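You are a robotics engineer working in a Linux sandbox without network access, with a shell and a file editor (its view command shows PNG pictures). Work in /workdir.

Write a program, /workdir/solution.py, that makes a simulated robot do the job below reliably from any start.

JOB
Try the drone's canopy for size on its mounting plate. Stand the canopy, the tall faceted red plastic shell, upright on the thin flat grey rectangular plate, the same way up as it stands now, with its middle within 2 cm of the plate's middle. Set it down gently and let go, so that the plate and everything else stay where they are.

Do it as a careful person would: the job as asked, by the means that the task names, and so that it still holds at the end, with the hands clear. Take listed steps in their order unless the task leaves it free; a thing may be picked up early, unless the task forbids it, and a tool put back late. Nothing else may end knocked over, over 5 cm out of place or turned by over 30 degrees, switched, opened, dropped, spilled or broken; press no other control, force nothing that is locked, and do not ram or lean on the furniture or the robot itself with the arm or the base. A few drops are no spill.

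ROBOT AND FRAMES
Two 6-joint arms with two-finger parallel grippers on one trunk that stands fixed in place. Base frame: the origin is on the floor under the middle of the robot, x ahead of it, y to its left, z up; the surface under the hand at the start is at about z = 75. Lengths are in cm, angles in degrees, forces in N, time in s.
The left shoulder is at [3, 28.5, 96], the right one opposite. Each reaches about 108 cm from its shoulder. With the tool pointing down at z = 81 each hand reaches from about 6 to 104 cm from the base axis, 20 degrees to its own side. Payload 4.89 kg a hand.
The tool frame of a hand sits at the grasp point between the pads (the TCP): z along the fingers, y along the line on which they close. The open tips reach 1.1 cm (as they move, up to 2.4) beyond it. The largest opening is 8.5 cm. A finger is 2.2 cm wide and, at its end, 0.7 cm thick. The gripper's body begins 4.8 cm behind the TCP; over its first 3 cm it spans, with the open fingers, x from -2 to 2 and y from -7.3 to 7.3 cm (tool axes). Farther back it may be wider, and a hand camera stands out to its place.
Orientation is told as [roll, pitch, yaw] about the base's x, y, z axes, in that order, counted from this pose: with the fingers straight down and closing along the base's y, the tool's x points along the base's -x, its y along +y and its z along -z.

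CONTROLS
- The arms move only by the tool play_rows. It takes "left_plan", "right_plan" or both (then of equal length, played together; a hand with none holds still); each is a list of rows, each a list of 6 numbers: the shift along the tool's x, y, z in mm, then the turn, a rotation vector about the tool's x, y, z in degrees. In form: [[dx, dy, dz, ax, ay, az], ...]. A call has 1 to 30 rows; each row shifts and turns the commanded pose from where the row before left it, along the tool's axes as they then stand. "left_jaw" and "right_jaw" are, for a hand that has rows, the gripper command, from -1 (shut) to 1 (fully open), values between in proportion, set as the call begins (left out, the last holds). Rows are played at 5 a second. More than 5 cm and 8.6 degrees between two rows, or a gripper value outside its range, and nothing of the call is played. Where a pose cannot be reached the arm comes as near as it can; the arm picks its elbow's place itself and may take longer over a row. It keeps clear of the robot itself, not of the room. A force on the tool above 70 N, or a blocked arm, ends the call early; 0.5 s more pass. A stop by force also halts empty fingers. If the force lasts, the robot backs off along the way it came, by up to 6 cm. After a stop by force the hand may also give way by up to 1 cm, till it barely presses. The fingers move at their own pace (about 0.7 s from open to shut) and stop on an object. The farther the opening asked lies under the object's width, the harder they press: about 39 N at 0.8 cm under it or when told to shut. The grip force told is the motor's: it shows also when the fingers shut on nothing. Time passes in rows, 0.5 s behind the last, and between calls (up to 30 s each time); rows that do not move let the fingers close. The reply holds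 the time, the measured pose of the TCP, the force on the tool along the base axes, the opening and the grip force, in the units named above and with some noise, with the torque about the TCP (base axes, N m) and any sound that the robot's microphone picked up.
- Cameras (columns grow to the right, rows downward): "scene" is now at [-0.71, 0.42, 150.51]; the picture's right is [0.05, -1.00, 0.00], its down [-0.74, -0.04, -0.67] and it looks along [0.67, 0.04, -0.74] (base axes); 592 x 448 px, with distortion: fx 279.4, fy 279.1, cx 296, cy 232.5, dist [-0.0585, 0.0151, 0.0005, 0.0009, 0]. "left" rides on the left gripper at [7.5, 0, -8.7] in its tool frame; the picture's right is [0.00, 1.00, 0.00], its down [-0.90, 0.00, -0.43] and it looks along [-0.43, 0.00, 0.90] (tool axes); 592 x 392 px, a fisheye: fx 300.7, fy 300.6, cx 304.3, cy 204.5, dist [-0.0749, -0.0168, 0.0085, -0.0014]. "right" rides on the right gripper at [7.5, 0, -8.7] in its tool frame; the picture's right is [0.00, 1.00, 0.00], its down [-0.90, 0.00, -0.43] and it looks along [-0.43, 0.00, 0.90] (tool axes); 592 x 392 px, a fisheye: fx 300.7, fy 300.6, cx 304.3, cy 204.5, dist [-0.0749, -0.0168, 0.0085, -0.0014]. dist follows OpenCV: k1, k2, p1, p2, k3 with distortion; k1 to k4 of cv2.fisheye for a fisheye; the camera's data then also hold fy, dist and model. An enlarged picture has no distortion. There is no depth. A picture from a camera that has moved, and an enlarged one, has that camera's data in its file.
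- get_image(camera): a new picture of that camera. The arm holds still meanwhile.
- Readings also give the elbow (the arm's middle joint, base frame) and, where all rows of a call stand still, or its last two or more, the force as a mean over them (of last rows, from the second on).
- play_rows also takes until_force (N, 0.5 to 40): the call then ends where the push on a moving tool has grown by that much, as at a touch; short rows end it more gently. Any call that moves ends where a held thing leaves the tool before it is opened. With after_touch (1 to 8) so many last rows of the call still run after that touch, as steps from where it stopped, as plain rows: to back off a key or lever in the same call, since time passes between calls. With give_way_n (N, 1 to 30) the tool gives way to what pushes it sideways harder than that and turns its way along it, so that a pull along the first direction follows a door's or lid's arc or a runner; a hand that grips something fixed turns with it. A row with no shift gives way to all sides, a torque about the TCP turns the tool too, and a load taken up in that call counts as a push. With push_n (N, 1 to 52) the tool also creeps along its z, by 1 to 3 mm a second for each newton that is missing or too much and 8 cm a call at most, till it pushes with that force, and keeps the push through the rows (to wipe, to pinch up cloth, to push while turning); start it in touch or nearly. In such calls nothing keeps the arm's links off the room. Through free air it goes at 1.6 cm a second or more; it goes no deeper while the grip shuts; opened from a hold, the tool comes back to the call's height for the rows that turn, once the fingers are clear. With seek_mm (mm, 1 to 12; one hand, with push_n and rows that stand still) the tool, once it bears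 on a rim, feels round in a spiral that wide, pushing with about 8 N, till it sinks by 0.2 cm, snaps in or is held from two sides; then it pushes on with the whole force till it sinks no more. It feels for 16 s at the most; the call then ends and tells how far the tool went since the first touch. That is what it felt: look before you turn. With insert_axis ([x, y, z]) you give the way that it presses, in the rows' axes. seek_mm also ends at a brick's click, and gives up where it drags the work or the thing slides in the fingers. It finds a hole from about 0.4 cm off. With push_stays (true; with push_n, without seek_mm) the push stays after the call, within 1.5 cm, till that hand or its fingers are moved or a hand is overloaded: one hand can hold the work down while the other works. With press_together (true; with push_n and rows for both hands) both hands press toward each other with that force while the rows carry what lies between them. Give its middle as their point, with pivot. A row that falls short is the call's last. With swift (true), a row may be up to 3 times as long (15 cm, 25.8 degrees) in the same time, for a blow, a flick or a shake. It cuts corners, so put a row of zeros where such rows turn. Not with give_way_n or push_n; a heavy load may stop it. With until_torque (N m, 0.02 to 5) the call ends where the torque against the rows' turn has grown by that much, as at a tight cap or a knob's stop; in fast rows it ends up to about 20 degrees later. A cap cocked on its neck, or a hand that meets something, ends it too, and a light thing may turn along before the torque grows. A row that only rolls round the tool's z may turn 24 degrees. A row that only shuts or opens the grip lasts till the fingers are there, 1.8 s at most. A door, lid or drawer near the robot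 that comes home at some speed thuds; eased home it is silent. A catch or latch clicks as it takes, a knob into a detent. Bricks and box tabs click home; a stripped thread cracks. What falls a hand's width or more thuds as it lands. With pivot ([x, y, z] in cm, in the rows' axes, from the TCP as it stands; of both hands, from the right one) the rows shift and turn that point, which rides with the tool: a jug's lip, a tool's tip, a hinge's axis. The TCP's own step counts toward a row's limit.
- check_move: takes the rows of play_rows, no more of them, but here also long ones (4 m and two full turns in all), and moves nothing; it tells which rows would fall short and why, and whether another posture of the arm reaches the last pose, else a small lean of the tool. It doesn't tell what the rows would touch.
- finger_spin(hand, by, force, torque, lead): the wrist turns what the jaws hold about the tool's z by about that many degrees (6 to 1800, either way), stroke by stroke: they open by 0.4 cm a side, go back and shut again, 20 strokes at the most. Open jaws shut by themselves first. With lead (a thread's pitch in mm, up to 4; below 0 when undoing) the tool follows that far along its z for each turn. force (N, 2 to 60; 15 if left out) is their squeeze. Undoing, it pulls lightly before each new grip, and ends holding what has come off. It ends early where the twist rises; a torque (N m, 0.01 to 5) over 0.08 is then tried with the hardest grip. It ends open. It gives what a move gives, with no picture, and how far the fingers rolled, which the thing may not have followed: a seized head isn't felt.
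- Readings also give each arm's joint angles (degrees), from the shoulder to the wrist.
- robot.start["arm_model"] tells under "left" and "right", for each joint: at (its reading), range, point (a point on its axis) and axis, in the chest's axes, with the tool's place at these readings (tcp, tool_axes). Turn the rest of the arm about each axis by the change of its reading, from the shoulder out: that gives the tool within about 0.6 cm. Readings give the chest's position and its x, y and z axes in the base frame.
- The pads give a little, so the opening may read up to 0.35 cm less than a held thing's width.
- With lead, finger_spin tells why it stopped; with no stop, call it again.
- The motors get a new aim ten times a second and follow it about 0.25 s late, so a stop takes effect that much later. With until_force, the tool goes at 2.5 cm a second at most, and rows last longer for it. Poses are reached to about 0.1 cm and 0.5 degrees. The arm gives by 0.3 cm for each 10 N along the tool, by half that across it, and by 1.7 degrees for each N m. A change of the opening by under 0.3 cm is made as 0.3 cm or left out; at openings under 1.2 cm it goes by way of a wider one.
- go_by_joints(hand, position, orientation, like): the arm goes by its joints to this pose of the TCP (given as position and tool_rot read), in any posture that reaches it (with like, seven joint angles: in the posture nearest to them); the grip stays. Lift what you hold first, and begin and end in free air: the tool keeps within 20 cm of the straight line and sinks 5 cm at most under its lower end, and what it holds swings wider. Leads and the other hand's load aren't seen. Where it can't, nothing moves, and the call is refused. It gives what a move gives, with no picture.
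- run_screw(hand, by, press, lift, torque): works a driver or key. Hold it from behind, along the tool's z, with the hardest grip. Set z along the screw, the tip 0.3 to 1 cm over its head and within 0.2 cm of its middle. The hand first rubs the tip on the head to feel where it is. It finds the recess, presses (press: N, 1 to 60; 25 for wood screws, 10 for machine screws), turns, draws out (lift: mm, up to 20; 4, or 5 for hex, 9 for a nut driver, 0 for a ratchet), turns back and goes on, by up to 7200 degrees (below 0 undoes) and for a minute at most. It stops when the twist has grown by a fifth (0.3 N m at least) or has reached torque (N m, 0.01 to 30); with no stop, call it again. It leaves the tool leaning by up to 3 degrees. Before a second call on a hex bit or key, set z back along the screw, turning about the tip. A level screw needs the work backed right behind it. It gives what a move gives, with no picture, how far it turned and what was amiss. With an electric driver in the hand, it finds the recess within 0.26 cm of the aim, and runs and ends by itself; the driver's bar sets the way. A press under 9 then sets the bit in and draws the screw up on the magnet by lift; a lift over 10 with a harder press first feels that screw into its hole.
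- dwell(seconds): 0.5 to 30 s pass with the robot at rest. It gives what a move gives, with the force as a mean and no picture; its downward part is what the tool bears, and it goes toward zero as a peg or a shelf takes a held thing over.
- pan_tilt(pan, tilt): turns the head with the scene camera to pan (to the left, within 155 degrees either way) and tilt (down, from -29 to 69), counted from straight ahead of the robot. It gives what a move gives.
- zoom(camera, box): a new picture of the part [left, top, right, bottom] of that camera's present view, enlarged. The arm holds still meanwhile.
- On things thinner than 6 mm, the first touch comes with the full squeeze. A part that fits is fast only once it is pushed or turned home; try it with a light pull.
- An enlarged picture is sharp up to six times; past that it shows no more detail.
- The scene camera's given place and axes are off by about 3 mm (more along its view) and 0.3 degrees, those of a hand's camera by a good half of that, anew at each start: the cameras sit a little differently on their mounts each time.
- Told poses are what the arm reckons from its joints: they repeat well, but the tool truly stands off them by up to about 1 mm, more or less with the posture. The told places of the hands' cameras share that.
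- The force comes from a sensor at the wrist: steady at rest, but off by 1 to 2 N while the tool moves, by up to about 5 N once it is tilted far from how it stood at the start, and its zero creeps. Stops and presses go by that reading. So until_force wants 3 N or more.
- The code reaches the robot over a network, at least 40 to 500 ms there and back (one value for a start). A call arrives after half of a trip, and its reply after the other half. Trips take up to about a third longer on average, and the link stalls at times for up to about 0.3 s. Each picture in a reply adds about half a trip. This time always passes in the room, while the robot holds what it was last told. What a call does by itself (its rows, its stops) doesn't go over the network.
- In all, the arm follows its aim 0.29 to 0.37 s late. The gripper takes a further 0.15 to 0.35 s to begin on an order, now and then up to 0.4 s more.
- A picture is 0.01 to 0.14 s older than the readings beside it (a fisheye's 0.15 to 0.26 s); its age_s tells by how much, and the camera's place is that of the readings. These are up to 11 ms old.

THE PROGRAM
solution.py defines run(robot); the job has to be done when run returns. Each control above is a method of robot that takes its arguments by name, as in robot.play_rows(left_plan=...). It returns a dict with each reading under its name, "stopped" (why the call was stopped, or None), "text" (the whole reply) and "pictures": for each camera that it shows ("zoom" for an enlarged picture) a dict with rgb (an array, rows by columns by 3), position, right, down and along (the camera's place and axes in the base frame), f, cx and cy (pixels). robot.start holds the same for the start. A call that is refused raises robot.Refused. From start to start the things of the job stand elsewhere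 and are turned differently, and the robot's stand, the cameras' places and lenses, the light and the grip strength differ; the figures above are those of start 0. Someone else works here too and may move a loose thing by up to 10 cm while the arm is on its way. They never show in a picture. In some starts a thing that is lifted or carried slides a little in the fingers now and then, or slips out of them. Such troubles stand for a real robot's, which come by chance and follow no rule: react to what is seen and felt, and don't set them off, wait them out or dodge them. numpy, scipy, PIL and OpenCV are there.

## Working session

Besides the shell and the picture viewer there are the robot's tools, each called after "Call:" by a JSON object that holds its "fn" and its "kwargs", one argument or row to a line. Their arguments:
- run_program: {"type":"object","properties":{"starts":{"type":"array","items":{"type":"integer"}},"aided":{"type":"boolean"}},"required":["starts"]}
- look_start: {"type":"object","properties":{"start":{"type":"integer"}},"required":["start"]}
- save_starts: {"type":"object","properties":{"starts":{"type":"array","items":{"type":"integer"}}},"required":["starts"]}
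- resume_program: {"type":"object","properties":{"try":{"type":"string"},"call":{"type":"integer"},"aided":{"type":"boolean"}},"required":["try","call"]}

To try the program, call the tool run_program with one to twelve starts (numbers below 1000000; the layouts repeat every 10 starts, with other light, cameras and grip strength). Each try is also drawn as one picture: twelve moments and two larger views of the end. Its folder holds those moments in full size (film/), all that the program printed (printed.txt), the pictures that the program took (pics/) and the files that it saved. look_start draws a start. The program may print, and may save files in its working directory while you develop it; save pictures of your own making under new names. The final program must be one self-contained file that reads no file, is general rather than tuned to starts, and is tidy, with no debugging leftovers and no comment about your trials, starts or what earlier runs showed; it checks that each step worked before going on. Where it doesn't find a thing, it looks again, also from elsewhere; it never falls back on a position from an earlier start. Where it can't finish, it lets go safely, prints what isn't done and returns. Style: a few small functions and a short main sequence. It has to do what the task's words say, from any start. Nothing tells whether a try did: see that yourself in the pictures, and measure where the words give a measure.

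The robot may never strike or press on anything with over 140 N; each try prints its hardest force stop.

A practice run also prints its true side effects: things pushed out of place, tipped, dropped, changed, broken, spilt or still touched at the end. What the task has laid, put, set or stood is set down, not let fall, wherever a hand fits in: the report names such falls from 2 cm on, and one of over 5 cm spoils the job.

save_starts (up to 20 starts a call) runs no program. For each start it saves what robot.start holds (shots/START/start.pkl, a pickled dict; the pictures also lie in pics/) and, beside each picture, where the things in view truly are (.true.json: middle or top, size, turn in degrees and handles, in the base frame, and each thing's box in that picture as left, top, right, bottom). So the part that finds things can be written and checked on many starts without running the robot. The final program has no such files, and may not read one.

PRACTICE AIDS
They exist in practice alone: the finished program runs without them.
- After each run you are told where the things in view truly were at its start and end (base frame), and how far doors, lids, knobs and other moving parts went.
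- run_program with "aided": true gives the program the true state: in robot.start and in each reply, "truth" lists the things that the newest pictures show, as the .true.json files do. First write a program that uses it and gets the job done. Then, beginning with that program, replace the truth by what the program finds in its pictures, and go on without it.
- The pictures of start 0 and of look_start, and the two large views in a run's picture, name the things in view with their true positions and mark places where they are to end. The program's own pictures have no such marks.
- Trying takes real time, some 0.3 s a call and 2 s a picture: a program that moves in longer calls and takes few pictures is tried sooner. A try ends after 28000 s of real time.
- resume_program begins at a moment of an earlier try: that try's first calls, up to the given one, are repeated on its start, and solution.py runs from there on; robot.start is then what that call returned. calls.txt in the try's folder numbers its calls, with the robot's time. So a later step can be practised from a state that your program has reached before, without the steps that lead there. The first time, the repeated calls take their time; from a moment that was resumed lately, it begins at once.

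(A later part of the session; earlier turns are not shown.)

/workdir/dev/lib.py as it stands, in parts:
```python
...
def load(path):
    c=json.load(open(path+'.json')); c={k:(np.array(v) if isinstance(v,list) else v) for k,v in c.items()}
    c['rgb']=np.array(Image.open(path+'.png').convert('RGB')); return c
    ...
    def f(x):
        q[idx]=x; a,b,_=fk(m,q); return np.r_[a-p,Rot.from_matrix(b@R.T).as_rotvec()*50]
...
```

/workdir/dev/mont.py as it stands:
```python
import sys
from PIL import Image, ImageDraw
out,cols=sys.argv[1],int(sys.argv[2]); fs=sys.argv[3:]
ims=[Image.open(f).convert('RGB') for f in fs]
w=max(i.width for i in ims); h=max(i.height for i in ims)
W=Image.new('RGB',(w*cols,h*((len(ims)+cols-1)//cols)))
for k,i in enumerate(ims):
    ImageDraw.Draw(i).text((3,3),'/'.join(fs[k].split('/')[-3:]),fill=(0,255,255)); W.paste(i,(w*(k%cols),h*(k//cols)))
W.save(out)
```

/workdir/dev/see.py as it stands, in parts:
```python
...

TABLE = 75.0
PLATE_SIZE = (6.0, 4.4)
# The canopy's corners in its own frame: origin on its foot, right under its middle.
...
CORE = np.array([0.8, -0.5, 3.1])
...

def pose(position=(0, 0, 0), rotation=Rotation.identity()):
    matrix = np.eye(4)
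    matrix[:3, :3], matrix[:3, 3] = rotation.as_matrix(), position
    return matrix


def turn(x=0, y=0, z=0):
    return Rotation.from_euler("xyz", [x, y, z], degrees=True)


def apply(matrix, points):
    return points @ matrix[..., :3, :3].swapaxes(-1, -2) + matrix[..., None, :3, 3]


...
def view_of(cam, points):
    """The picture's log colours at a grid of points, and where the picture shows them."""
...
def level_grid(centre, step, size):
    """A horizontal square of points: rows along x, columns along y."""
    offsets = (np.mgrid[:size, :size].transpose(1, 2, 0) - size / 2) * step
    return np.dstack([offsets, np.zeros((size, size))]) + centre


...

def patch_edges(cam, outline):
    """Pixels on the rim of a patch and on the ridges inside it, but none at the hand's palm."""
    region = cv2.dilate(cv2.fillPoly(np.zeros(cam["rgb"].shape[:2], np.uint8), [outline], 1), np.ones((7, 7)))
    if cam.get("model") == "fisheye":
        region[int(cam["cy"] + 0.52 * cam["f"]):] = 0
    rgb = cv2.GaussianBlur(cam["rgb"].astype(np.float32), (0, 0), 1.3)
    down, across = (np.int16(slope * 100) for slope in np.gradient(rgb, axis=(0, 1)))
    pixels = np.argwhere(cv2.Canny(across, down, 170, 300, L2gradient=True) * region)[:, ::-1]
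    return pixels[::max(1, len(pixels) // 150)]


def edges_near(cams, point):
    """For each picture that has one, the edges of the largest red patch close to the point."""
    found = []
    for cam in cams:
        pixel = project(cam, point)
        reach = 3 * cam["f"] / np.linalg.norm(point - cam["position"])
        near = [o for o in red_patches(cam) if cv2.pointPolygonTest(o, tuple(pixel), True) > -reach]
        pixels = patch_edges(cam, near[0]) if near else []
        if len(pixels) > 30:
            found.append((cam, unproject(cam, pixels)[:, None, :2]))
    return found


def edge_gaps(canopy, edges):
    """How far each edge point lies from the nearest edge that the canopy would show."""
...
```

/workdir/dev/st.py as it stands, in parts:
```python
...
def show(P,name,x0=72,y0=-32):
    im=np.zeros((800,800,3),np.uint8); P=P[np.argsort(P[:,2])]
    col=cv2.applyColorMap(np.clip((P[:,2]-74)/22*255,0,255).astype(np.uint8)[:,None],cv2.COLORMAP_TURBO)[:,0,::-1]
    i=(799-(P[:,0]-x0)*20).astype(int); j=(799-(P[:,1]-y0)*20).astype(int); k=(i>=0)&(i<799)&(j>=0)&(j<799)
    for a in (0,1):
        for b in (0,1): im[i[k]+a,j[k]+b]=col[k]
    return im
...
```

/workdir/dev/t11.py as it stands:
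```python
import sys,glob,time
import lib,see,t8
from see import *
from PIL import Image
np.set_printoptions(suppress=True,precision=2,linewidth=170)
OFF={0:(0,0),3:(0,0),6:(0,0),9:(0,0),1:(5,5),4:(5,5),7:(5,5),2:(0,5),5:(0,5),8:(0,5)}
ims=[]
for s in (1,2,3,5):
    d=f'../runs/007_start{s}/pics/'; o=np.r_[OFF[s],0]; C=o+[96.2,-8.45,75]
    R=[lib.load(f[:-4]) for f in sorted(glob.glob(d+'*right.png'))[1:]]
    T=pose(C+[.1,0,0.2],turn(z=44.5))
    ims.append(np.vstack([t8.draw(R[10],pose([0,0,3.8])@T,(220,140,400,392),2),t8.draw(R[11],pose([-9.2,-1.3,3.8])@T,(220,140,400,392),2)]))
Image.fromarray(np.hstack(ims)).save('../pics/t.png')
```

View /workdir/pics/t.png

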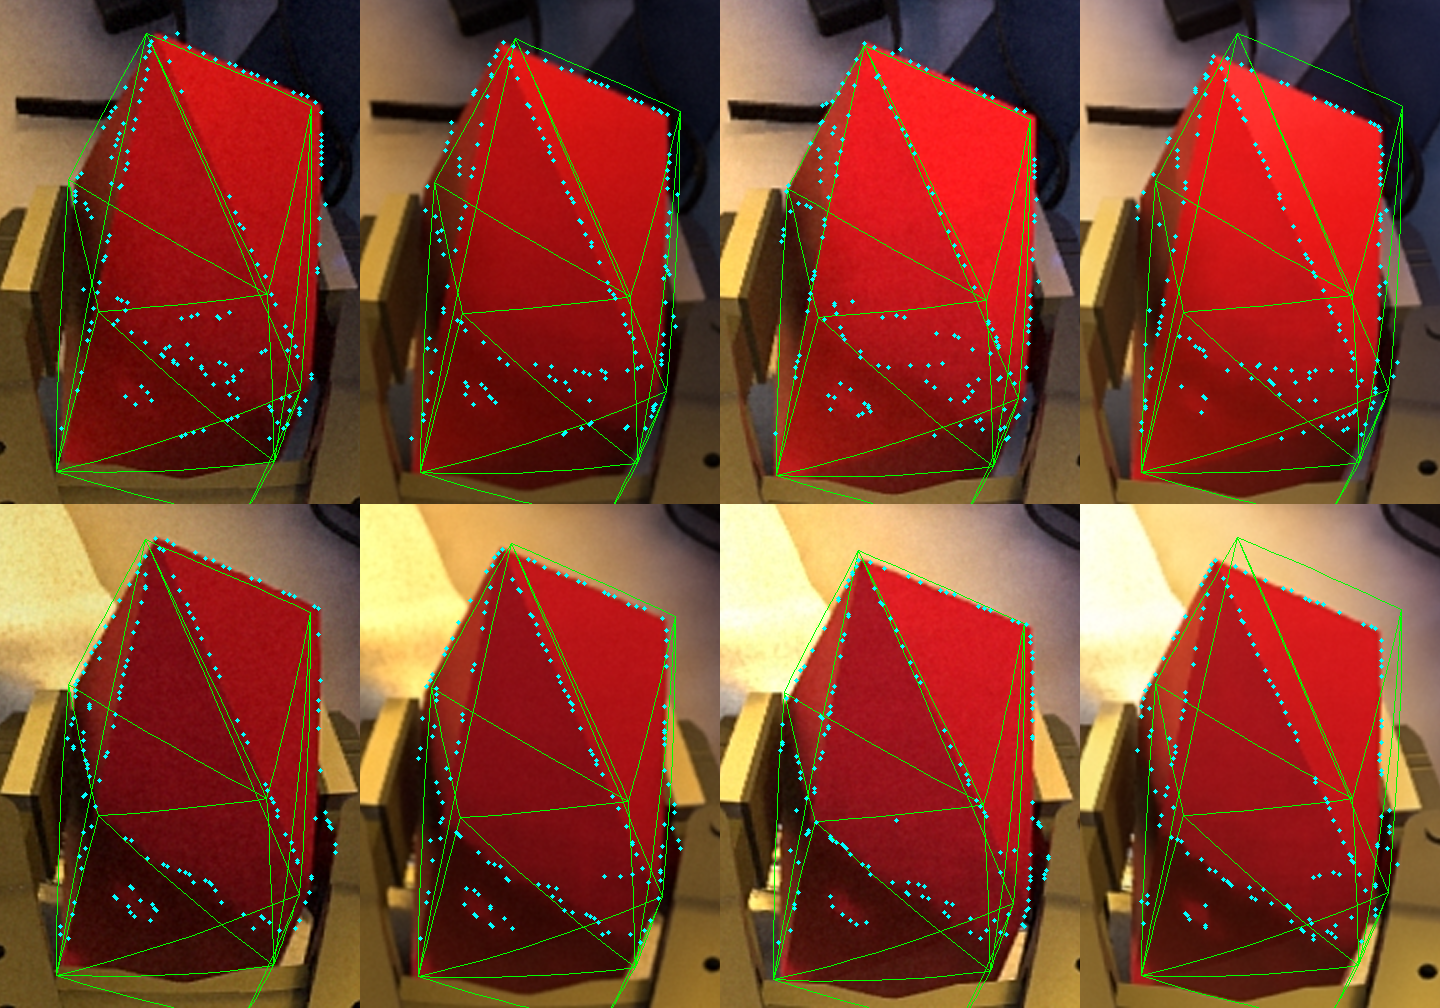

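```bash
cd /workdir/dev; python3 - <<'EOF'
s=open('see.py').read()
old=s[s.index('def patch_edges'):s.index('def edges_near')]
new='''def patch_edges(cam, outline):
    """Pixels on the rim of a patch and on its ridges, but none at soft shadows or the hand's palm."""
    region = cv2.dilate(cv2.fillPoly(np.zeros(cam["rgb"].shape[:2], np.uint8), [outline], 1), np.ones((7, 7)))
    fine, coarse = (np.array(np.gradient(cv2.GaussianBlur(cam["rgb"].astype(np.float32), (0, 0), blur), axis=(1, 0)))
                    for blur in (1.3, 4))
    if cam.get("model") == "fisheye":
        region[int(cam["cy"] + 0.52 * cam["f"]):] = 0
        region &= np.linalg.norm(fine, axis=(0, 3)) > RATIO * np.linalg.norm(coarse, axis=(0, 3))
    pixels = np.argwhere(cv2.Canny(*np.int16(fine * 100), 170, 300, L2gradient=True) * region)[:, ::-1]
    return pixels[::max(1, len(pixels) // 150)]


'''
open('see.py','w').write(s.replace(old,new).replace('TABLE = 75.0','TABLE = 75.0\nRATIO = 1.7'))
EOF
python3 t9.py; python3 t11.py
```

```text
1
     at | [ 0.12 -0.13  0.22] [ 0.3  0.6 45.2] 0.9 | [ 0.12 -0.13  0.22] [ 0.3  0.6 45.2] 0.9 | [ 0.11 -0.14  0.22] [ 0.3  0.7 45.2] 0.9
   shut | [ 0.21 -0.07  0.17] [ 0.2  0.2 45. ] 0.92 | [ 0.21 -0.07  0.17] [ 0.2  0.2 45. ] 0.92 | [ 0.19 -0.07  0.17] [ 0.3  0.3 45.1] 0.92
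     up | [ 0.19 -0.09  0.21] [ 0.2  0.1 44.7] 0.81 | [ 0.19 -0.09  0.21] [ 0.2  0.1 44.7] 0.81 | [ 0.16 -0.1   0.21] [ 0.3  0.4 44.9] 0.81
   over | [1.27 0.26 0.15] [-3.9 -7.  42.7] 0.79 | [ 0.19 -0.14  0.24] [ 0.1  0.4 45.1] 0.77 | [0.82 0.07 0.13] [-2.3 -3.7 43.8] 0.77
2
     at | [-0.09  0.07  0.2 ] [-0.  -0.3 44.8] 0.98 | [-0.09  0.07  0.2 ] [-0.  -0.3 44.8] 0.98 | [-0.09  0.07  0.2 ] [-0.  -0.2 44.8] 0.98
   shut | [-0.08  0.03  0.27] [-0.  -0.1 44.9] 0.93 | [-0.08  0.03  0.27] [-0.  -0.1 44.9] 0.93 | [-0.09  0.02  0.27] [ 0.  -0.1 45. ] 0.93
     up | [-0.13  0.07  0.29] [ 0.4 -0.1 45.1] 0.9 | [-0.13  0.07  0.29] [ 0.4 -0.1 45.1] 0.9 | [-0.14  0.07  0.28] [ 0.5  0.  45.1] 0.9
   over | [0.4  0.06 0.23] [-2.2 -2.7 44.1] 0.78 | [0.4  0.06 0.23] [-2.2 -2.7 44.1] 0.78 | [0.23 0.02 0.23] [-1.4 -1.5 44.6] 0.78
3
     at | [ 0.01 -0.06  0.39] [ 0.2 -0.  45.1] 0.98 | [ 0.01 -0.06  0.39] [ 0.2 -0.  45.1] 0.98 | [ 0.01 -0.06  0.39] [ 0.2 -0.  45.1] 0.98
   shut | [ 0.05 -0.08  0.38] [ 0.1  0.1 44.8] 0.9 | [ 0.05 -0.08  0.38] [ 0.1  0.1 44.8] 0.9 | [ 0.04 -0.09  0.38] [ 0.1  0.1 44.9] 0.9
     up | [2.15 0.6  0.51] [ -7.7 -14.2  39.3] 0.76 | [ 0.09 -0.08  0.41] [-0.1 -0.1 44.8] 0.75 | [ 0.07 -0.09  0.4 ] [-0.   0.1 44.8] 0.75
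   over | [ 0.75 -0.18  0.26] [-3.3 -3.7 45. ] 0.85 | [ 0.02 -0.31  0.32] [ 0.4  0.7 46.9] 0.79 | [ 0.72 -0.21  0.26] [-3.3 -3.3 45.1] 0.85
4
     at | [-0.09  0.03  0.07] [-0.   0.1 45. ] 0.98 | [-0.09  0.03  0.07] [-0.   0.1 45. ] 0.98 | [-0.09  0.03  0.07] [ 0.   0.1 45. ] 0.98
   shut | [-0.06  0.06  0.18] [ 0.  -0.2 44.8] 0.96 | [-0.06  0.06  0.18] [ 0.  -0.2 44.8] 0.96 | [-0.08  0.05  0.18] [ 0.1 -0.  44.9] 0.96
     up | [0.01 0.1  0.26] [-0.2 -0.6 44.8] 0.88 | [0.01 0.1  0.26] [-0.2 -0.6 44.8] 0.88 | [-0.01  0.09  0.26] [-0.1 -0.5 44.8] 0.88
   over | [2.04 1.02 0.49] [ -6.6 -15.6  39.4] 0.77 | [0.18 0.09 0.19] [-1.2 -1.5 44.7] 0.78 | [0.14 0.1  0.17] [-0.9 -1.2 44.8] 0.78
5
     at | [-0.23  0.02  0.15] [ 0.2 -0.6 45. ] 0.99 | [-0.23  0.02  0.15] [ 0.2 -0.6 45. ] 0.99 | [-0.23  0.01  0.15] [ 0.2 -0.6 45.1] 0.99
   shut | [-0.3  -0.03  0.16] [ 0.3 -0.  45.4] 0.95 | [-0.3  -0.03  0.16] [ 0.3 -0.  45.3] 0.95 | [-0.3  -0.03  0.15] [ 0.3  0.1 45.5] 0.95
     up | [1.43 0.84 0.45] [ -5.2 -13.7  43.6] 0.8 | [-0.33  0.    0.15] [ 0.5 -0.  45.8] 0.82 | [-0.37 -0.01  0.14] [ 0.7  0.3 45.8] 0.82
   over | [ 0.07 -0.03  0.11] [-2.  -2.  44.7] 0.82 | [-0.25 -0.1   0.13] [-0.4 -0.1 45.4] 0.8 | [-0.49 -0.17  0.16] [ 0.6  1.5 45.9] 0.8
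6
     at | [-0.15  0.18  0.43] [ 0.  -0.2 44.7] 0.96 | [-0.15  0.18  0.43] [ 0.  -0.2 44.7] 0.96 | [-0.17  0.17  0.43] [ 0.1 -0.  44.8] 0.96
   shut | [-0.1   0.19  0.45] [-0.3 -0.5 44.3] 0.97 | [-0.1   0.19  0.45] [-0.3 -0.5 44.3] 0.97 | [-0.11  0.18  0.44] [-0.2 -0.4 44.3] 0.97
     up | [-0.15  0.15  0.44] [-0.2 -0.1 44.6] 0.84 | [-0.15  0.15  0.44] [-0.2 -0.1 44.6] 0.84 | [-0.17  0.15  0.43] [-0.1 -0.1 44.6] 0.84
   over | [1.1  0.11 0.59] [-6.8 -7.3 42.5] 0.72 | [1.52 0.49 0.56] [ -7.  -10.9  41.7] 0.71 | [-0.17  0.04  0.4 ] [ 0.   0.6 45.1] 0.72
```

View /workdir/pics/t.png

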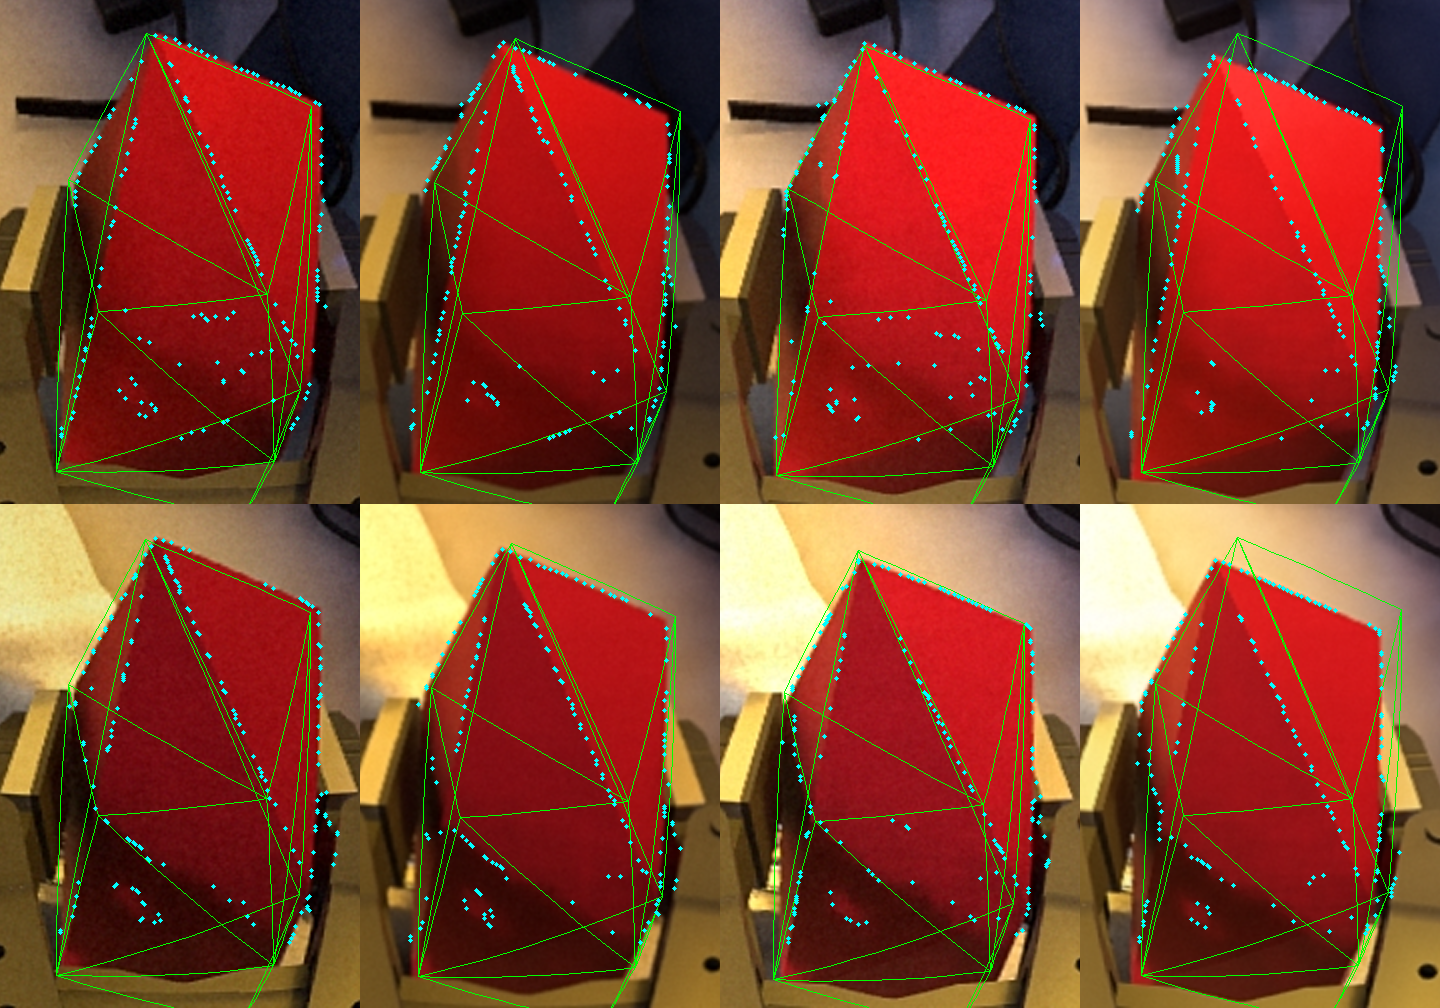

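```bash
cd /workdir/dev; cat > t9.py <<'EOF'
import sys,glob,time
import lib
from see import *
np.set_printoptions(suppress=True,precision=2,linewidth=170)
OFF={0:(0,0),3:(0,0),6:(0,0),9:(0,0),1:(5,5),4:(5,5),7:(5,5),2:(0,5),5:(0,5),8:(0,5)}
def desc(T): return f"{(apply(T,GR)[0]-GR)} {Rotation.from_matrix(T[:3,:3]).as_euler('xyz',degrees=True).round(1)}"
GR=np.array([1.9,-.28,4.8])
def fit(guess, edges, scales, free=(0,1,2,3,4,5),w=0):
    def moved(values):
        change = np.zeros(6); change[list(free)] = values
        return guess @ pose(GR + change[:3], Rotation.from_rotvec(change[3:] / 4)) @ pose(-GR)
    values = np.zeros(len(free))
    for scale in scales:
        if w: values = least_squares(lambda v: np.r_[np.sqrt(np.log1p((edge_gaps(moved(v), edges)/scale)**2)),w*v], values, max_nfev=25).x
        else: values = least_squares(lambda v: edge_gaps(moved(v), edges), values, loss="cauchy", f_scale=scale, max_nfev=25).x
    return moved(values), np.mean(edge_gaps(moved(values), edges) < 0.2)
for s in (1,2,3,4,5,6):
    d=f'../runs/007_start{s}/pics/'; o=np.r_[OFF[s],0]; C=o+[96.2,-8.45,75]; P=o+[87.9,-10.2,75.75]
    R=[lib.load(f[:-4]) for f in sorted(glob.glob(d+'*right.png'))[1:]]
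    T=pose(C+[.1,0,0],turn(z=44.5)); T,sh=fit(T,edges_near([R[9]],apply(T,CORE)[0]),(.4,.08))
    print(s,round(sh,2))
    for n,k in (('up',10),('over',11)):
        G=pose(R[k]['position']-R[9]['position'])@T; E=edges_near([R[k]],apply(G,CORE)[0])
        print('  %5s'%n,end='')
        for kw in (dict(scales=(.4,.08),free=(0,2,4)),dict(scales=(.08,),free=(0,2,4)),dict(scales=(.08,),w=4)):
            U,sh=fit(G,E,**kw); print(' |',desc(np.linalg.inv(G)@U),round(sh,2),end='')
        print()
        if k==11:
          for dv,pitch in (([0,0,.8],0),([0,0,0],-10),([.5,0,.5],10)):
            G2=G@pose(GR+dv,turn(y=pitch))@pose(-GR); print('   perturbed',end='')
            for kw in (dict(scales=(.4,.08),free=(0,2,4)),dict(scales=(.08,),free=(0,2,4)),dict(scales=(.08,),w=4)):
                U,sh=fit(G2,E,**kw); print(' |',desc(np.linalg.inv(G)@U),round(sh,2),end='')
            print()
EOF
python3 t9.py
```

```text
1 0.92
     up | [-0.    0.    0.01] [ 0.  -0.1 -0. ] 0.81 | [-0.    0.    0.01] [-0.  -0.1 -0. ] 0.81 | [-0.01  0.    0.02] [ 0.  -0.  -0.3] 0.81
   over | [-0.05  0.    0.01] [ 0.   0.5 -0. ] 0.77 | [-0.04 -0.    0.  ] [ 0.   0.3 -0. ] 0.77 | [-0.03 -0.   -0.  ] [-0.1  0.2  0.1] 0.77
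   perturbed | [-0.04 -0.    0.  ] [-0.   0.3 -0. ] 0.77 | [-0.04  0.    0.  ] [ 0.   0.3 -0. ] 0.77 | [-0.04 -0.01  0.03] [-0.3  0.2 -0.1] 0.77
   perturbed | [-0.04  0.    0.  ] [-0.   0.3 -0. ] 0.77 | [-0.04 -0.    0.01] [ 0.   0.4 -0. ] 0.77 | [ 0.3  -0.17  0.06] [-3.2 -5.7 -1.7] 0.78
   perturbed | [-0.04 -0.    0.  ] [ 0.   0.3 -0. ] 0.77 | [-0.05  0.    0.01] [-0.   0.5 -0. ] 0.77 | [-0.06 -0.    0.01] [-0.   0.7  0.1] 0.77
2 0.93
     up | [0.   0.   0.02] [-0.  -0.3  0. ] 0.9 | [0.   0.   0.02] [-0.  -0.3  0. ] 0.9 | [-0.01  0.03  0.  ] [0.4 0.1 0.2] 0.9
   over | [-0.06 -0.   -0.  ] [0.  0.8 0. ] 0.77 | [-0.06  0.   -0.  ] [-0.   0.8  0. ] 0.77 | [-0.08  0.03 -0.04] [0.7 1.6 0.7] 0.77
   perturbed | [-0.06  0.   -0.  ] [0.  0.8 0. ] 0.77 | [-0.06  0.   -0.  ] [-0.   0.8  0. ] 0.77 | [-0.1   0.02 -0.  ] [0.5 1.6 0.6] 0.77
   perturbed | [-0.06  0.   -0.  ] [0.  0.8 0. ] 0.77 | [-0.06  0.    0.  ] [-0.   0.9  0. ] 0.77 | [ 0.16 -0.12  0.03] [-2.3 -3.1 -0.9] 0.78
   perturbed | [-0.06  0.   -0.  ] [-0.   0.8  0. ] 0.77 | [-0.06  0.    0.  ] [-0.   0.9  0. ] 0.77 | [-0.12  0.04 -0.02] [0.8 2.2 0.8] 0.77
3 0.9
     up | [-0.   -0.    0.01] [ 0. -0. -0.] 0.75 | [-0.   -0.    0.01] [ 0. -0. -0.] 0.75 | [ 0.   -0.01  0.02] [-0.2 -0.1 -0.1] 0.75
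   over | [-0.21 -0.   -0.  ] [-0.  1. -0.] 0.79 | [-0.21 -0.   -0.  ] [-0.  1. -0.] 0.79 | [-0.06 -0.06 -0.06] [-0.9 -1.1  1.2] 0.83
   perturbed | [-0.21 -0.   -0.  ] [-0.  1. -0.] 0.79 | [-0.21  0.   -0.  ] [-0.  1. -0.] 0.79 | [ 0.07 -0.19  0.01] [-3.5 -3.6  0.1] 0.85
   perturbed | [-0.21  0.   -0.  ] [ 0.  1. -0.] 0.79 | [-0.21 -0.   -0.  ] [ 0.  1. -0.] 0.79 | [ 0.1  -0.19 -0.01] [-3.4 -3.9  0.2] 0.85
   perturbed | [-0.21 -0.   -0.  ] [-0.  1. -0.] 0.79 | [ 0.23  0.   -0.01] [-0.  27.8 -0. ] 0.46 | [ 0.6  -0.19  0.01] [-2.5 12.4 -1.3] 0.57
4 0.96
     up | [ 0.01 -0.    0.02] [-0.  -0.3 -0. ] 0.88 | [0.01 0.   0.02] [ 0.  -0.3 -0. ] 0.88 | [ 0.01 -0.    0.04] [-0.2 -0.4 -0. ] 0.88
   over | [-0.06  0.   -0.  ] [-0.   0.7 -0. ] 0.77 | [-0.05  0.   -0.01] [-0.   0.6 -0. ] 0.77 | [-0.03 -0.02 -0.03] [-0.3  0.2  0.3] 0.77
   perturbed | [-0.06  0.   -0.  ] [-0.   0.7  0. ] 0.77 | [-0.06  0.   -0.  ] [-0.   0.7 -0. ] 0.77 | [ 0.05 -0.07  0.03] [-1.4 -1.4 -0.4] 0.78
   perturbed | [-0.06  0.   -0.  ] [-0.   0.7  0. ] 0.77 | [-0.05  0.   -0.01] [-0.   0.6  0. ] 0.77 | [ 0.11 -0.07 -0.02] [-1.3 -2.1 -0.3] 0.78
   perturbed | [-0.05  0.   -0.01] [-0.   0.6  0. ] 0.77 | [-0.06  0.   -0.  ] [ 0.   0.7 -0. ] 0.77 | [ 0.04 -0.06 -0.01] [-1.2 -0.8 -0.1] 0.78
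5 0.95
     up | [-0.   -0.    0.03] [-0.  -0.4 -0. ] 0.82 | [-0.   -0.    0.03] [-0.  -0.4 -0. ] 0.82 | [-0.02  0.02  0.02] [0.3 0.1 0.4] 0.82
   over | [-0.08 -0.   -0.02] [-0.   1.2 -0. ] 0.8 | [-0.08 -0.   -0.02] [-0.   1.2 -0. ] 0.8 | [-0.07 -0.   -0.03] [0.  1.1 0.3] 0.8
   perturbed | [-0.08 -0.   -0.02] [-0.   1.2 -0. ] 0.8 | [-0.08  0.   -0.02] [-0.   1.2  0. ] 0.8 | [-0.01 -0.04  0.02] [-0.9 -0.3 -0.1] 0.8
   perturbed | [-0.08 -0.   -0.02] [0.  1.2 0. ] 0.8 | [-0.08 -0.   -0.02] [ 0.   1.2 -0. ] 0.8 | [ 0.05 -0.05  0.  ] [-1.  -1.1 -0.2] 0.8
   perturbed | [-0.08  0.   -0.02] [0.  1.3 0. ] 0.8 | [-0.08 -0.   -0.02] [ 0.   1.2 -0. ] 0.8 | [ 0.39 -0.15  0.17] [-2.8  9.4 -3. ] 0.47
6 0.97
     up | [-0.02 -0.   -0.  ] [ 0.   0.2 -0. ] 0.84 | [-0.02  0.   -0.  ] [ 0.   0.2 -0. ] 0.84 | [-0.02  0.   -0.01] [0.1 0.3 0.3] 0.84
   over | [ 0.02  0.   -0.09] [ 0.   0.3 -0. ] 0.72 | [ 0.02  0.   -0.09] [ 0.   0.3 -0. ] 0.72 | [-0.  -0.  -0.1] [0.1 0.7 0.7] 0.73
   perturbed | [ 0.02 -0.   -0.09] [ 0.   0.3 -0. ] 0.72 | [ 0.02 -0.   -0.09] [ 0.   0.3 -0. ] 0.72 | [ 0.   -0.01 -0.08] [-0.1  0.4  0.6] 0.73
   perturbed | [ 0.02 -0.   -0.09] [ 0.   0.3 -0. ] 0.72 | [ 0.02  0.   -0.09] [-0.   0.3 -0. ] 0.72 | [ 0.04 -0.03 -0.07] [-0.5 -0.4  0.4] 0.75
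   perturbed | [ 0.02 -0.   -0.09] [-0.   0.3 -0. ] 0.72 | [ 0.02  0.   -0.09] [-0.   0.3 -0. ] 0.72 | [ 0.38 -0.06 -0.12] [-0.3  8.  -0.2] 0.49
```

```bash
cd /workdir/dev
cat > t10.py <<'EOF'
import sys,glob,time
import lib,st,see
from see import *
from PIL import Image
OFF={0:(0,0),3:(0,0),6:(0,0),9:(0,0),1:(5,5),4:(5,5),7:(5,5),2:(0,5),5:(0,5),8:(0,5)}
def sweep(views, index, focal, heights):
    origin, detail, shown, edges = views[index]
    size=len(shown)
    cells=np.transpose(edges)[:,None,::-1]+(np.mgrid[-2:3,-2:3].reshape(2,-1).T)[None]
    cells=cells.astype(np.float32)
    def patch(img,c):
        p=cv2.remap(img,c,None,cv2.INTER_LINEAR).reshape(len(c),-1); return p/np.sqrt(np.einsum('ij,ij->i',p,p)+25*3e-4)[:,None]
    own=patch(detail,cells); out=[]
    for z in heights:
        m=[]
        for place, other, other_shown, _ in views[:index] + views[index + 1:]:
            scale = (origin[2] - z) / (place[2] - z)
            shift = size / 2 * (1 - scale) + focal * (origin - place)[1::-1] / (place[2] - z)
            m.append(np.einsum('ij,ij->i',own,patch(other,cells*np.float32(scale)+shift.astype(np.float32))))
        out.append(np.sort(m,0))
    return np.array(out)
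s=int(sys.argv[1]); d=f'../runs/007_start{s}/pics/'; o=np.r_[OFF[s],0]
cams=[lib.load(f[:-4]) for f in sorted(glob.glob(d+'*right.png'))[1:8]]
focal,size=280,560; views=[]; C=o+[93,-9,78]
for cam in cams:
    grid=level_grid(cam["position"] - [0, 0, 1], 1 / focal, size)
    colours, shown = view_of(cam, grid)
    edges = cv2.Canny(((colours - 3.2) * 100).astype(np.uint8), 20, 40, L2gradient=True)
    detail = (colours - cv2.GaussianBlur(colours, (0, 0), 2.5))*shown[...,None]
    views.append((cam["position"], detail, shown.astype(np.uint8), np.nonzero(edges * shown)))
print([len(v[3][0]) for v in views])
heights = np.arange(TABLE - 1, TABLE + 23, 0.25)
t=time.time(); S=[sweep(views,i,focal,heights) for i in range(7)]; print(time.time()-t)
ims=[]
for top,thr,gap in ((2,.7,.08),(3,.6,.08),(4,.5,.08),(6,.3,.05)):
    clouds=[]
    for v,sc in zip(views,S):
        scores=sc[:,-top:].mean(1); z, best = heights[scores.argmax(0)], scores.max(0); origin=v[0]
        rival = np.where(abs(heights[:, None] - z) > 1.3, scores, 0).max(0)
        points = np.c_[origin[:2] + (np.transpose(v[3]) - size / 2) / focal * (origin[2] - z)[:, None], z]
        clouds.append(points[(best > thr) & (rival < best - gap)])
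    P=np.vstack(clouds); votes = sum(cKDTree(cloud).query(P)[0] < 0.35 for cloud in clouds); P=P[votes>=3]
    P=P[cKDTree(P).query(P,8)[0][:,-1]<0.5]
    print(top,len(P)); ims.append(st.show(P-o,'')[100:700]); np.save(f'cloud{s}_{top}.npy',P)
Image.fromarray(np.vstack([np.hstack(ims[:2]),np.hstack(ims[2:])])).save('../pics/t.png')
EOF
python3 t10.py 3
```

```text
[15818, 18828, 22197, 22361, 23316, 21069, 20394]
31.594715356826782
2 52950
3 61843
4 61676
6 70359
```

View /workdir/pics/t.png

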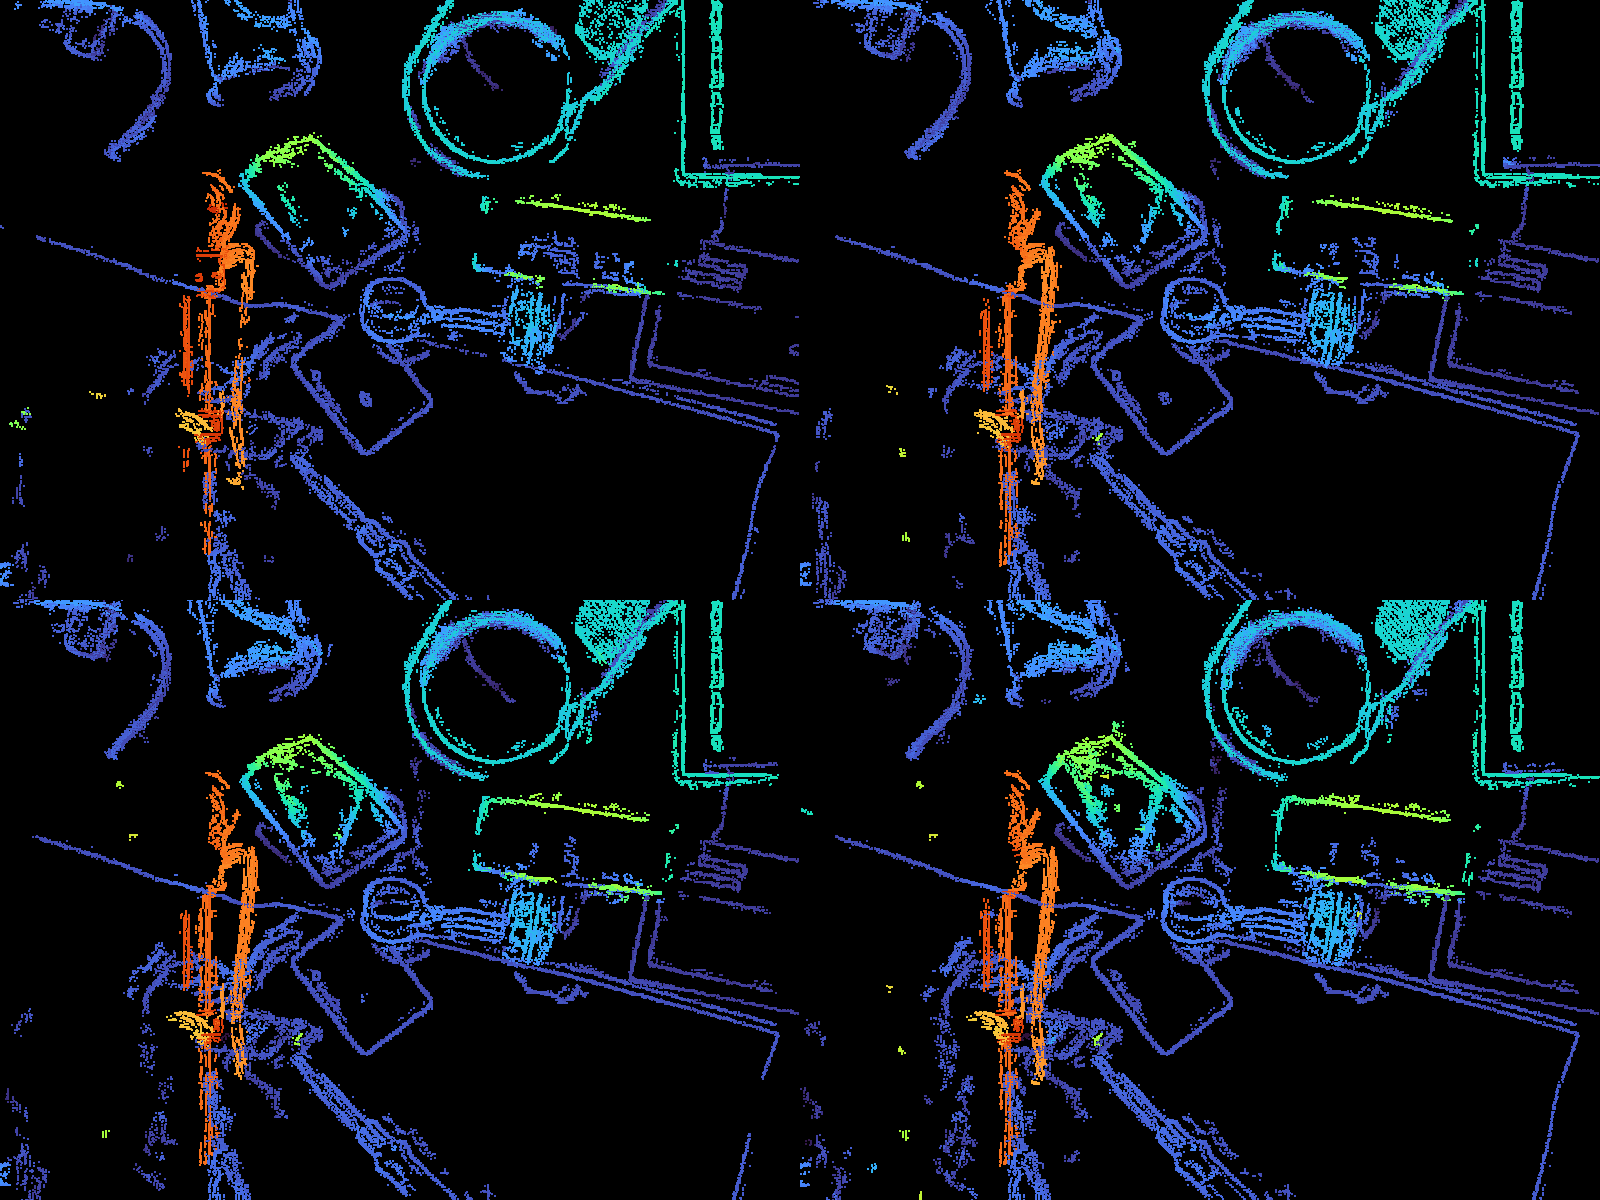

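```bash
cd /workdir/dev; python3 - <<'EOF'
s=open('t10.py').read()
head=s[:s.index("s=int(sys.argv[1])")]
open('t12.py','w').write(head+'''
import pickle
for s in map(int,sys.argv[1:]):
    d=f'../runs/007_start{s}/pics/'; o=np.r_[OFF[s],0]
    cams=[lib.load(f[:-4]) for f in sorted(glob.glob(d+'*right.png'))[1:8]]
    focal,size=280,560; views=[]
    for cam in cams:
        grid=level_grid(cam["position"] - [0, 0, 1], 1 / focal, size)
        colours, shown = view_of(cam, grid)
        edges = cv2.Canny(((colours - 3.2) * 100).astype(np.uint8), 20, 40, L2gradient=True)
        detail = (colours - cv2.GaussianBlur(colours, (0, 0), 2.5))*shown[...,None]
        near=np.linalg.norm((cam['position']+(grid-cam['position'])*(cam['position'][2]-82))[...,:2]-(o[:2]+[90,-11]),axis=-1)<22
        e=np.argwhere(edges*shown*near)[::2]
        views.append((cam["position"], detail, shown.astype(np.uint8), tuple(e.T)))
    heights = np.arange(TABLE - 1, TABLE + 23, 0.25)
    t=time.time(); S=[sweep(views,i,focal,heights).astype(np.float16) for i in range(7)]; print(time.time()-t)
    pickle.dump(([(v[0],v[3]) for v in views],S),open(f'/tmp/sw{s}.pkl','wb'))
''')
EOF
(python3 t12.py 1 2 3 4 & python3 t12.py 5 6 7 8; wait)
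cat > t13.py <<'EOF'
import pickle,st,sys
from see import *
from PIL import Image
OFF={0:(0,0),3:(0,0),6:(0,0),9:(0,0),1:(5,5),4:(5,5),7:(5,5),2:(0,5),5:(0,5),8:(0,5)}
focal,size=280,560; heights = np.arange(TABLE - 1, TABLE + 23, 0.25)
def cloud(s,top,thr,gap,n):
    V,S=pickle.load(open(f'/tmp/sw{s}.pkl','rb')); clouds=[]
    for (origin,e),sc in zip(V,S):
        scores=sc[:,-top:].astype(np.float32).mean(1); z, best = heights[scores.argmax(0)], scores.max(0)
        rival = np.where(abs(heights[:, None] - z) > 1.3, scores, 0).max(0)
        points = np.c_[origin[:2] + (np.transpose(e) - size / 2) / focal * (origin[2] - z)[:, None], z]
        clouds.append(points[(best > thr) & (rival < best - gap)])
    P=np.vstack(clouds); votes = sum(cKDTree(cloud).query(P)[0] < 0.35 for cloud in clouds); P=P[votes>=3]
    return P[cKDTree(P).query(P,n)[0][:,-1]<1.2]-np.r_[OFF[s],0]
def box(P,a,b): return int(((P>a)&(P<b)).all(1).sum())
if __name__=='__main__':
  for a in ((4,.5,.08,2),(4,.5,.08,20),(4,.5,.15,12),(4,.55,.12,12),(5,.4,.12,12),(6,.3,.1,12)):
    print(a)
    C=[cloud(s,*a) for s in range(1,9)]
    print('  ghost',[box(P,(76,-15,81),(91,-5.5,98))+box(P,(91,-15,86),(104,-5.5,98)) for P in C],'wire',[box(P,(80,-5,86),(97,-3.3,92)) for P in C],'tape',[box(P,(91,-18,80.5),(98,-15,86)) for P in C],'ring',[box(P,(89,-12,76.7),(94,-9.5,79)) for P in C])
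EOF
python3 t13.py
```

```text
12.23822569847107
9.037631034851074
10.16788625717163
7.868228435516357
7.8727381229400635
12.697023391723633
10.328044176101685
9.499128103256226
(4, 0.5, 0.08, 2)
  ghost [0, 12, 16, 0, 0, 11, 5, 7] wire [1117, 501, 877, 802, 533, 602, 570, 970] tape [54, 54, 87, 52, 59, 55, 25, 53] ring [181, 172, 229, 181, 182, 291, 104, 174]
(4, 0.5, 0.08, 20)
  ghost [0, 0, 0, 0, 0, 0, 0, 0] wire [1117, 486, 877, 802, 527, 602, 570, 970] tape [47, 32, 66, 47, 40, 23, 5, 40] ring [181, 172, 228, 181, 182, 291, 104, 174]
(4, 0.5, 0.15, 12)
  ghost [0, 0, 0, 0, 0, 0, 0, 0] wire [974, 365, 751, 712, 413, 436, 346, 825] tape [36, 33, 51, 39, 40, 17, 6, 32] ring [169, 148, 206, 163, 168, 251, 81, 165]
(4, 0.55, 0.12, 12)
  ghost [0, 0, 0, 0, 0, 0, 0, 0] wire [995, 389, 772, 733, 444, 478, 413, 845] tape [17, 7, 49, 35, 27, 15, 0, 13] ring [176, 159, 214, 171, 176, 265, 95, 170]
(5, 0.4, 0.12, 12)
  ghost [0, 0, 0, 0, 0, 0, 0, 0] wire [956, 361, 756, 708, 401, 436, 341, 824] tape [64, 68, 89, 60, 79, 57, 29, 65] ring [200, 177, 236, 184, 193, 291, 100, 179]
(6, 0.3, 0.1, 12)
  ghost [0, 0, 0, 0, 0, 0, 0, 0] wire [997, 185, 816, 756, 257, 485, 180, 879] tape [86, 76, 117, 67, 81, 66, 40, 77] ring [220, 186, 255, 204, 192, 310, 130, 196]
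```

```bash
cd /workdir/dev
cat > t14.py <<'EOF'
import sys,glob,time
import lib
from see import *
np.set_printoptions(suppress=True,precision=2,linewidth=170)
OFF={0:(0,0),3:(0,0),6:(0,0),9:(0,0),1:(5,5),4:(5,5),7:(5,5),2:(0,5),5:(0,5),8:(0,5)}
def field(cams, centre, size, eps):
    grid = level_grid(centre, 0.1, size)
    total, count = np.zeros((size, size, 2), np.float32), np.zeros((size, size, 1), np.float32)
    for cam in cams:
        colours, shown = view_of(cam, grid)
        slope = np.dstack(np.gradient(cv2.GaussianBlur(colours.mean(-1), (0, 0), 1.0)))
        total += shown[..., None] * slope / np.sqrt((slope ** 2).sum(-1, keepdims=True) + eps ** 2)
        count += shown[..., None]
    return total / np.maximum(count, min(2, len(cams)))
def scores(cams,centre,size,z,eps,P):
    long, wide = (round(5 * side) for side in PLATE_SIZE); F=field(cams,[*centre[:2],z],size,eps); out=np.full((4,2),-9.)
    for yaw in range(0,180,4):
        axes = turn(z=yaw).as_matrix()[:2, :2].astype(np.float32)
        spin = cv2.getRotationMatrix2D((size / 2, size / 2), -yaw, 1)
        turned = cv2.warpAffine(F, spin, (size, size)) @ axes
        ends = cv2.blur(turned[..., 0], (2 * wide - 3, 1)); flanks = cv2.blur(turned[..., 1], (1, 2 * long - 3))
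        sg = np.array([s*np.roll(ends, s * long, 0) for s in (1, -1)] + [s*np.roll(flanks, s * wide, 1) for s in (1, -1)]); sides=abs(sg)
        face = cv2.blur(np.linalg.norm(turned, axis=-1), (2 * wide - 9, 2 * long - 9))
        xy=centre[:2]+(np.mgrid[:size,:size].transpose(1,2,0)-size/2)*.1@axes.T; near=np.linalg.norm(xy-P[:2],axis=-1)<1
        for k,sc in enumerate([(sides.mean(0)+sides.min(0))/2-face/2,(sides.mean(0)+sides.min(0))/2-face,sides.min(0)-face/2,sides.prod(0)**.25*(1-face)**2]):
            out[k]=np.maximum(out[k],[sc[near].max(),sc[~near].max()])
        if yaw==36: i=np.unravel_index(np.where(near,sides.sum(0),0).argmax(),near.shape); info=(sg[:,i[0],i[1]],face[i])
    return out,info
for s in map(int,sys.argv[1:]):
    d=f'../runs/007_start{s}/pics/'; o=np.r_[OFF[s],0]; C=o+[96.2,-8.45,75]; P=o+[87.9,-10.2,75.75]
    R=[lib.load(f[:-4]) for f in sorted(glob.glob(d+'*right.png'))[1:]]; Z=[lib.load(f[:-4]) for f in sorted(glob.glob(d+'*zoom.png'))]
    for eps in (.01,.02,.04):
        a,i=scores(R[:7],C,500,75.9,eps,P); print(s,eps,'survey',*a,*i)
EOF
(python3 t14.py 1 2 > /tmp/a & python3 t14.py 5 7 > /tmp/b; wait); cat /tmp/a /tmp/b
```

```text
1 0.01 survey [0.51 0.31] [0.33 0.15] [0.38 0.23] [0.33 0.23] [-0.96 -0.79 -0.55 -0.98] 0.3635224
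1 0.02 survey [0.54 0.27] [0.41 0.14] [0.41 0.2 ] [0.43 0.24] [-0.92 -0.8  -0.53 -0.96] 0.2598289
1 0.04 survey [0.53 0.26] [0.45 0.17] [0.41 0.2 ] [0.51 0.27] [-0.86 -0.76 -0.48 -0.91] 0.16827752
2 0.01 survey [0.47 0.32] [0.28 0.19] [0.37 0.27] [0.3  0.27] [-0.97 -0.78 -0.5  -0.98] 0.37961194
2 0.02 survey [0.51 0.33] [0.38 0.18] [0.41 0.23] [0.42 0.25] [-0.94 -0.74 -0.5  -0.95] 0.2559373
2 0.04 survey [0.5  0.32] [0.42 0.22] [0.4  0.23] [0.48 0.31] [-0.84 -0.66 -0.46 -0.87] 0.16407065
5 0.01 survey [0.48 0.33] [0.29 0.17] [0.34 0.24] [0.32 0.28] [-0.93 -0.74 -0.53 -0.98] 0.36563003
5 0.02 survey [0.52 0.27] [0.4  0.19] [0.39 0.19] [0.43 0.28] [-0.83 -0.78 -0.5  -0.95] 0.24805875
5 0.04 survey [0.5  0.26] [0.42 0.19] [0.4  0.17] [0.48 0.26] [-0.74 -0.69 -0.46 -0.87] 0.1595343
7 0.01 survey [0.44 0.28] [0.26 0.16] [0.3  0.23] [0.29 0.23] [-0.89 -0.76 -0.47 -0.96] 0.37935513
7 0.02 survey [0.48 0.28] [0.35 0.15] [0.35 0.23] [0.4  0.23] [-0.86 -0.72 -0.46 -0.93] 0.2601786
7 0.04 survey [0.47 0.27] [0.38 0.17] [0.35 0.18] [0.45 0.28] [-0.77 -0.65 -0.42 -0.84] 0.16825867
```

```bash
cd /workdir; python3 dev/mont.py pics/m.png 3 runs/007_start1/pics/{002,027,036,040}_zoom.png runs/007_start1/pics/{048,050}_right.png
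```

```text
(no output)
```

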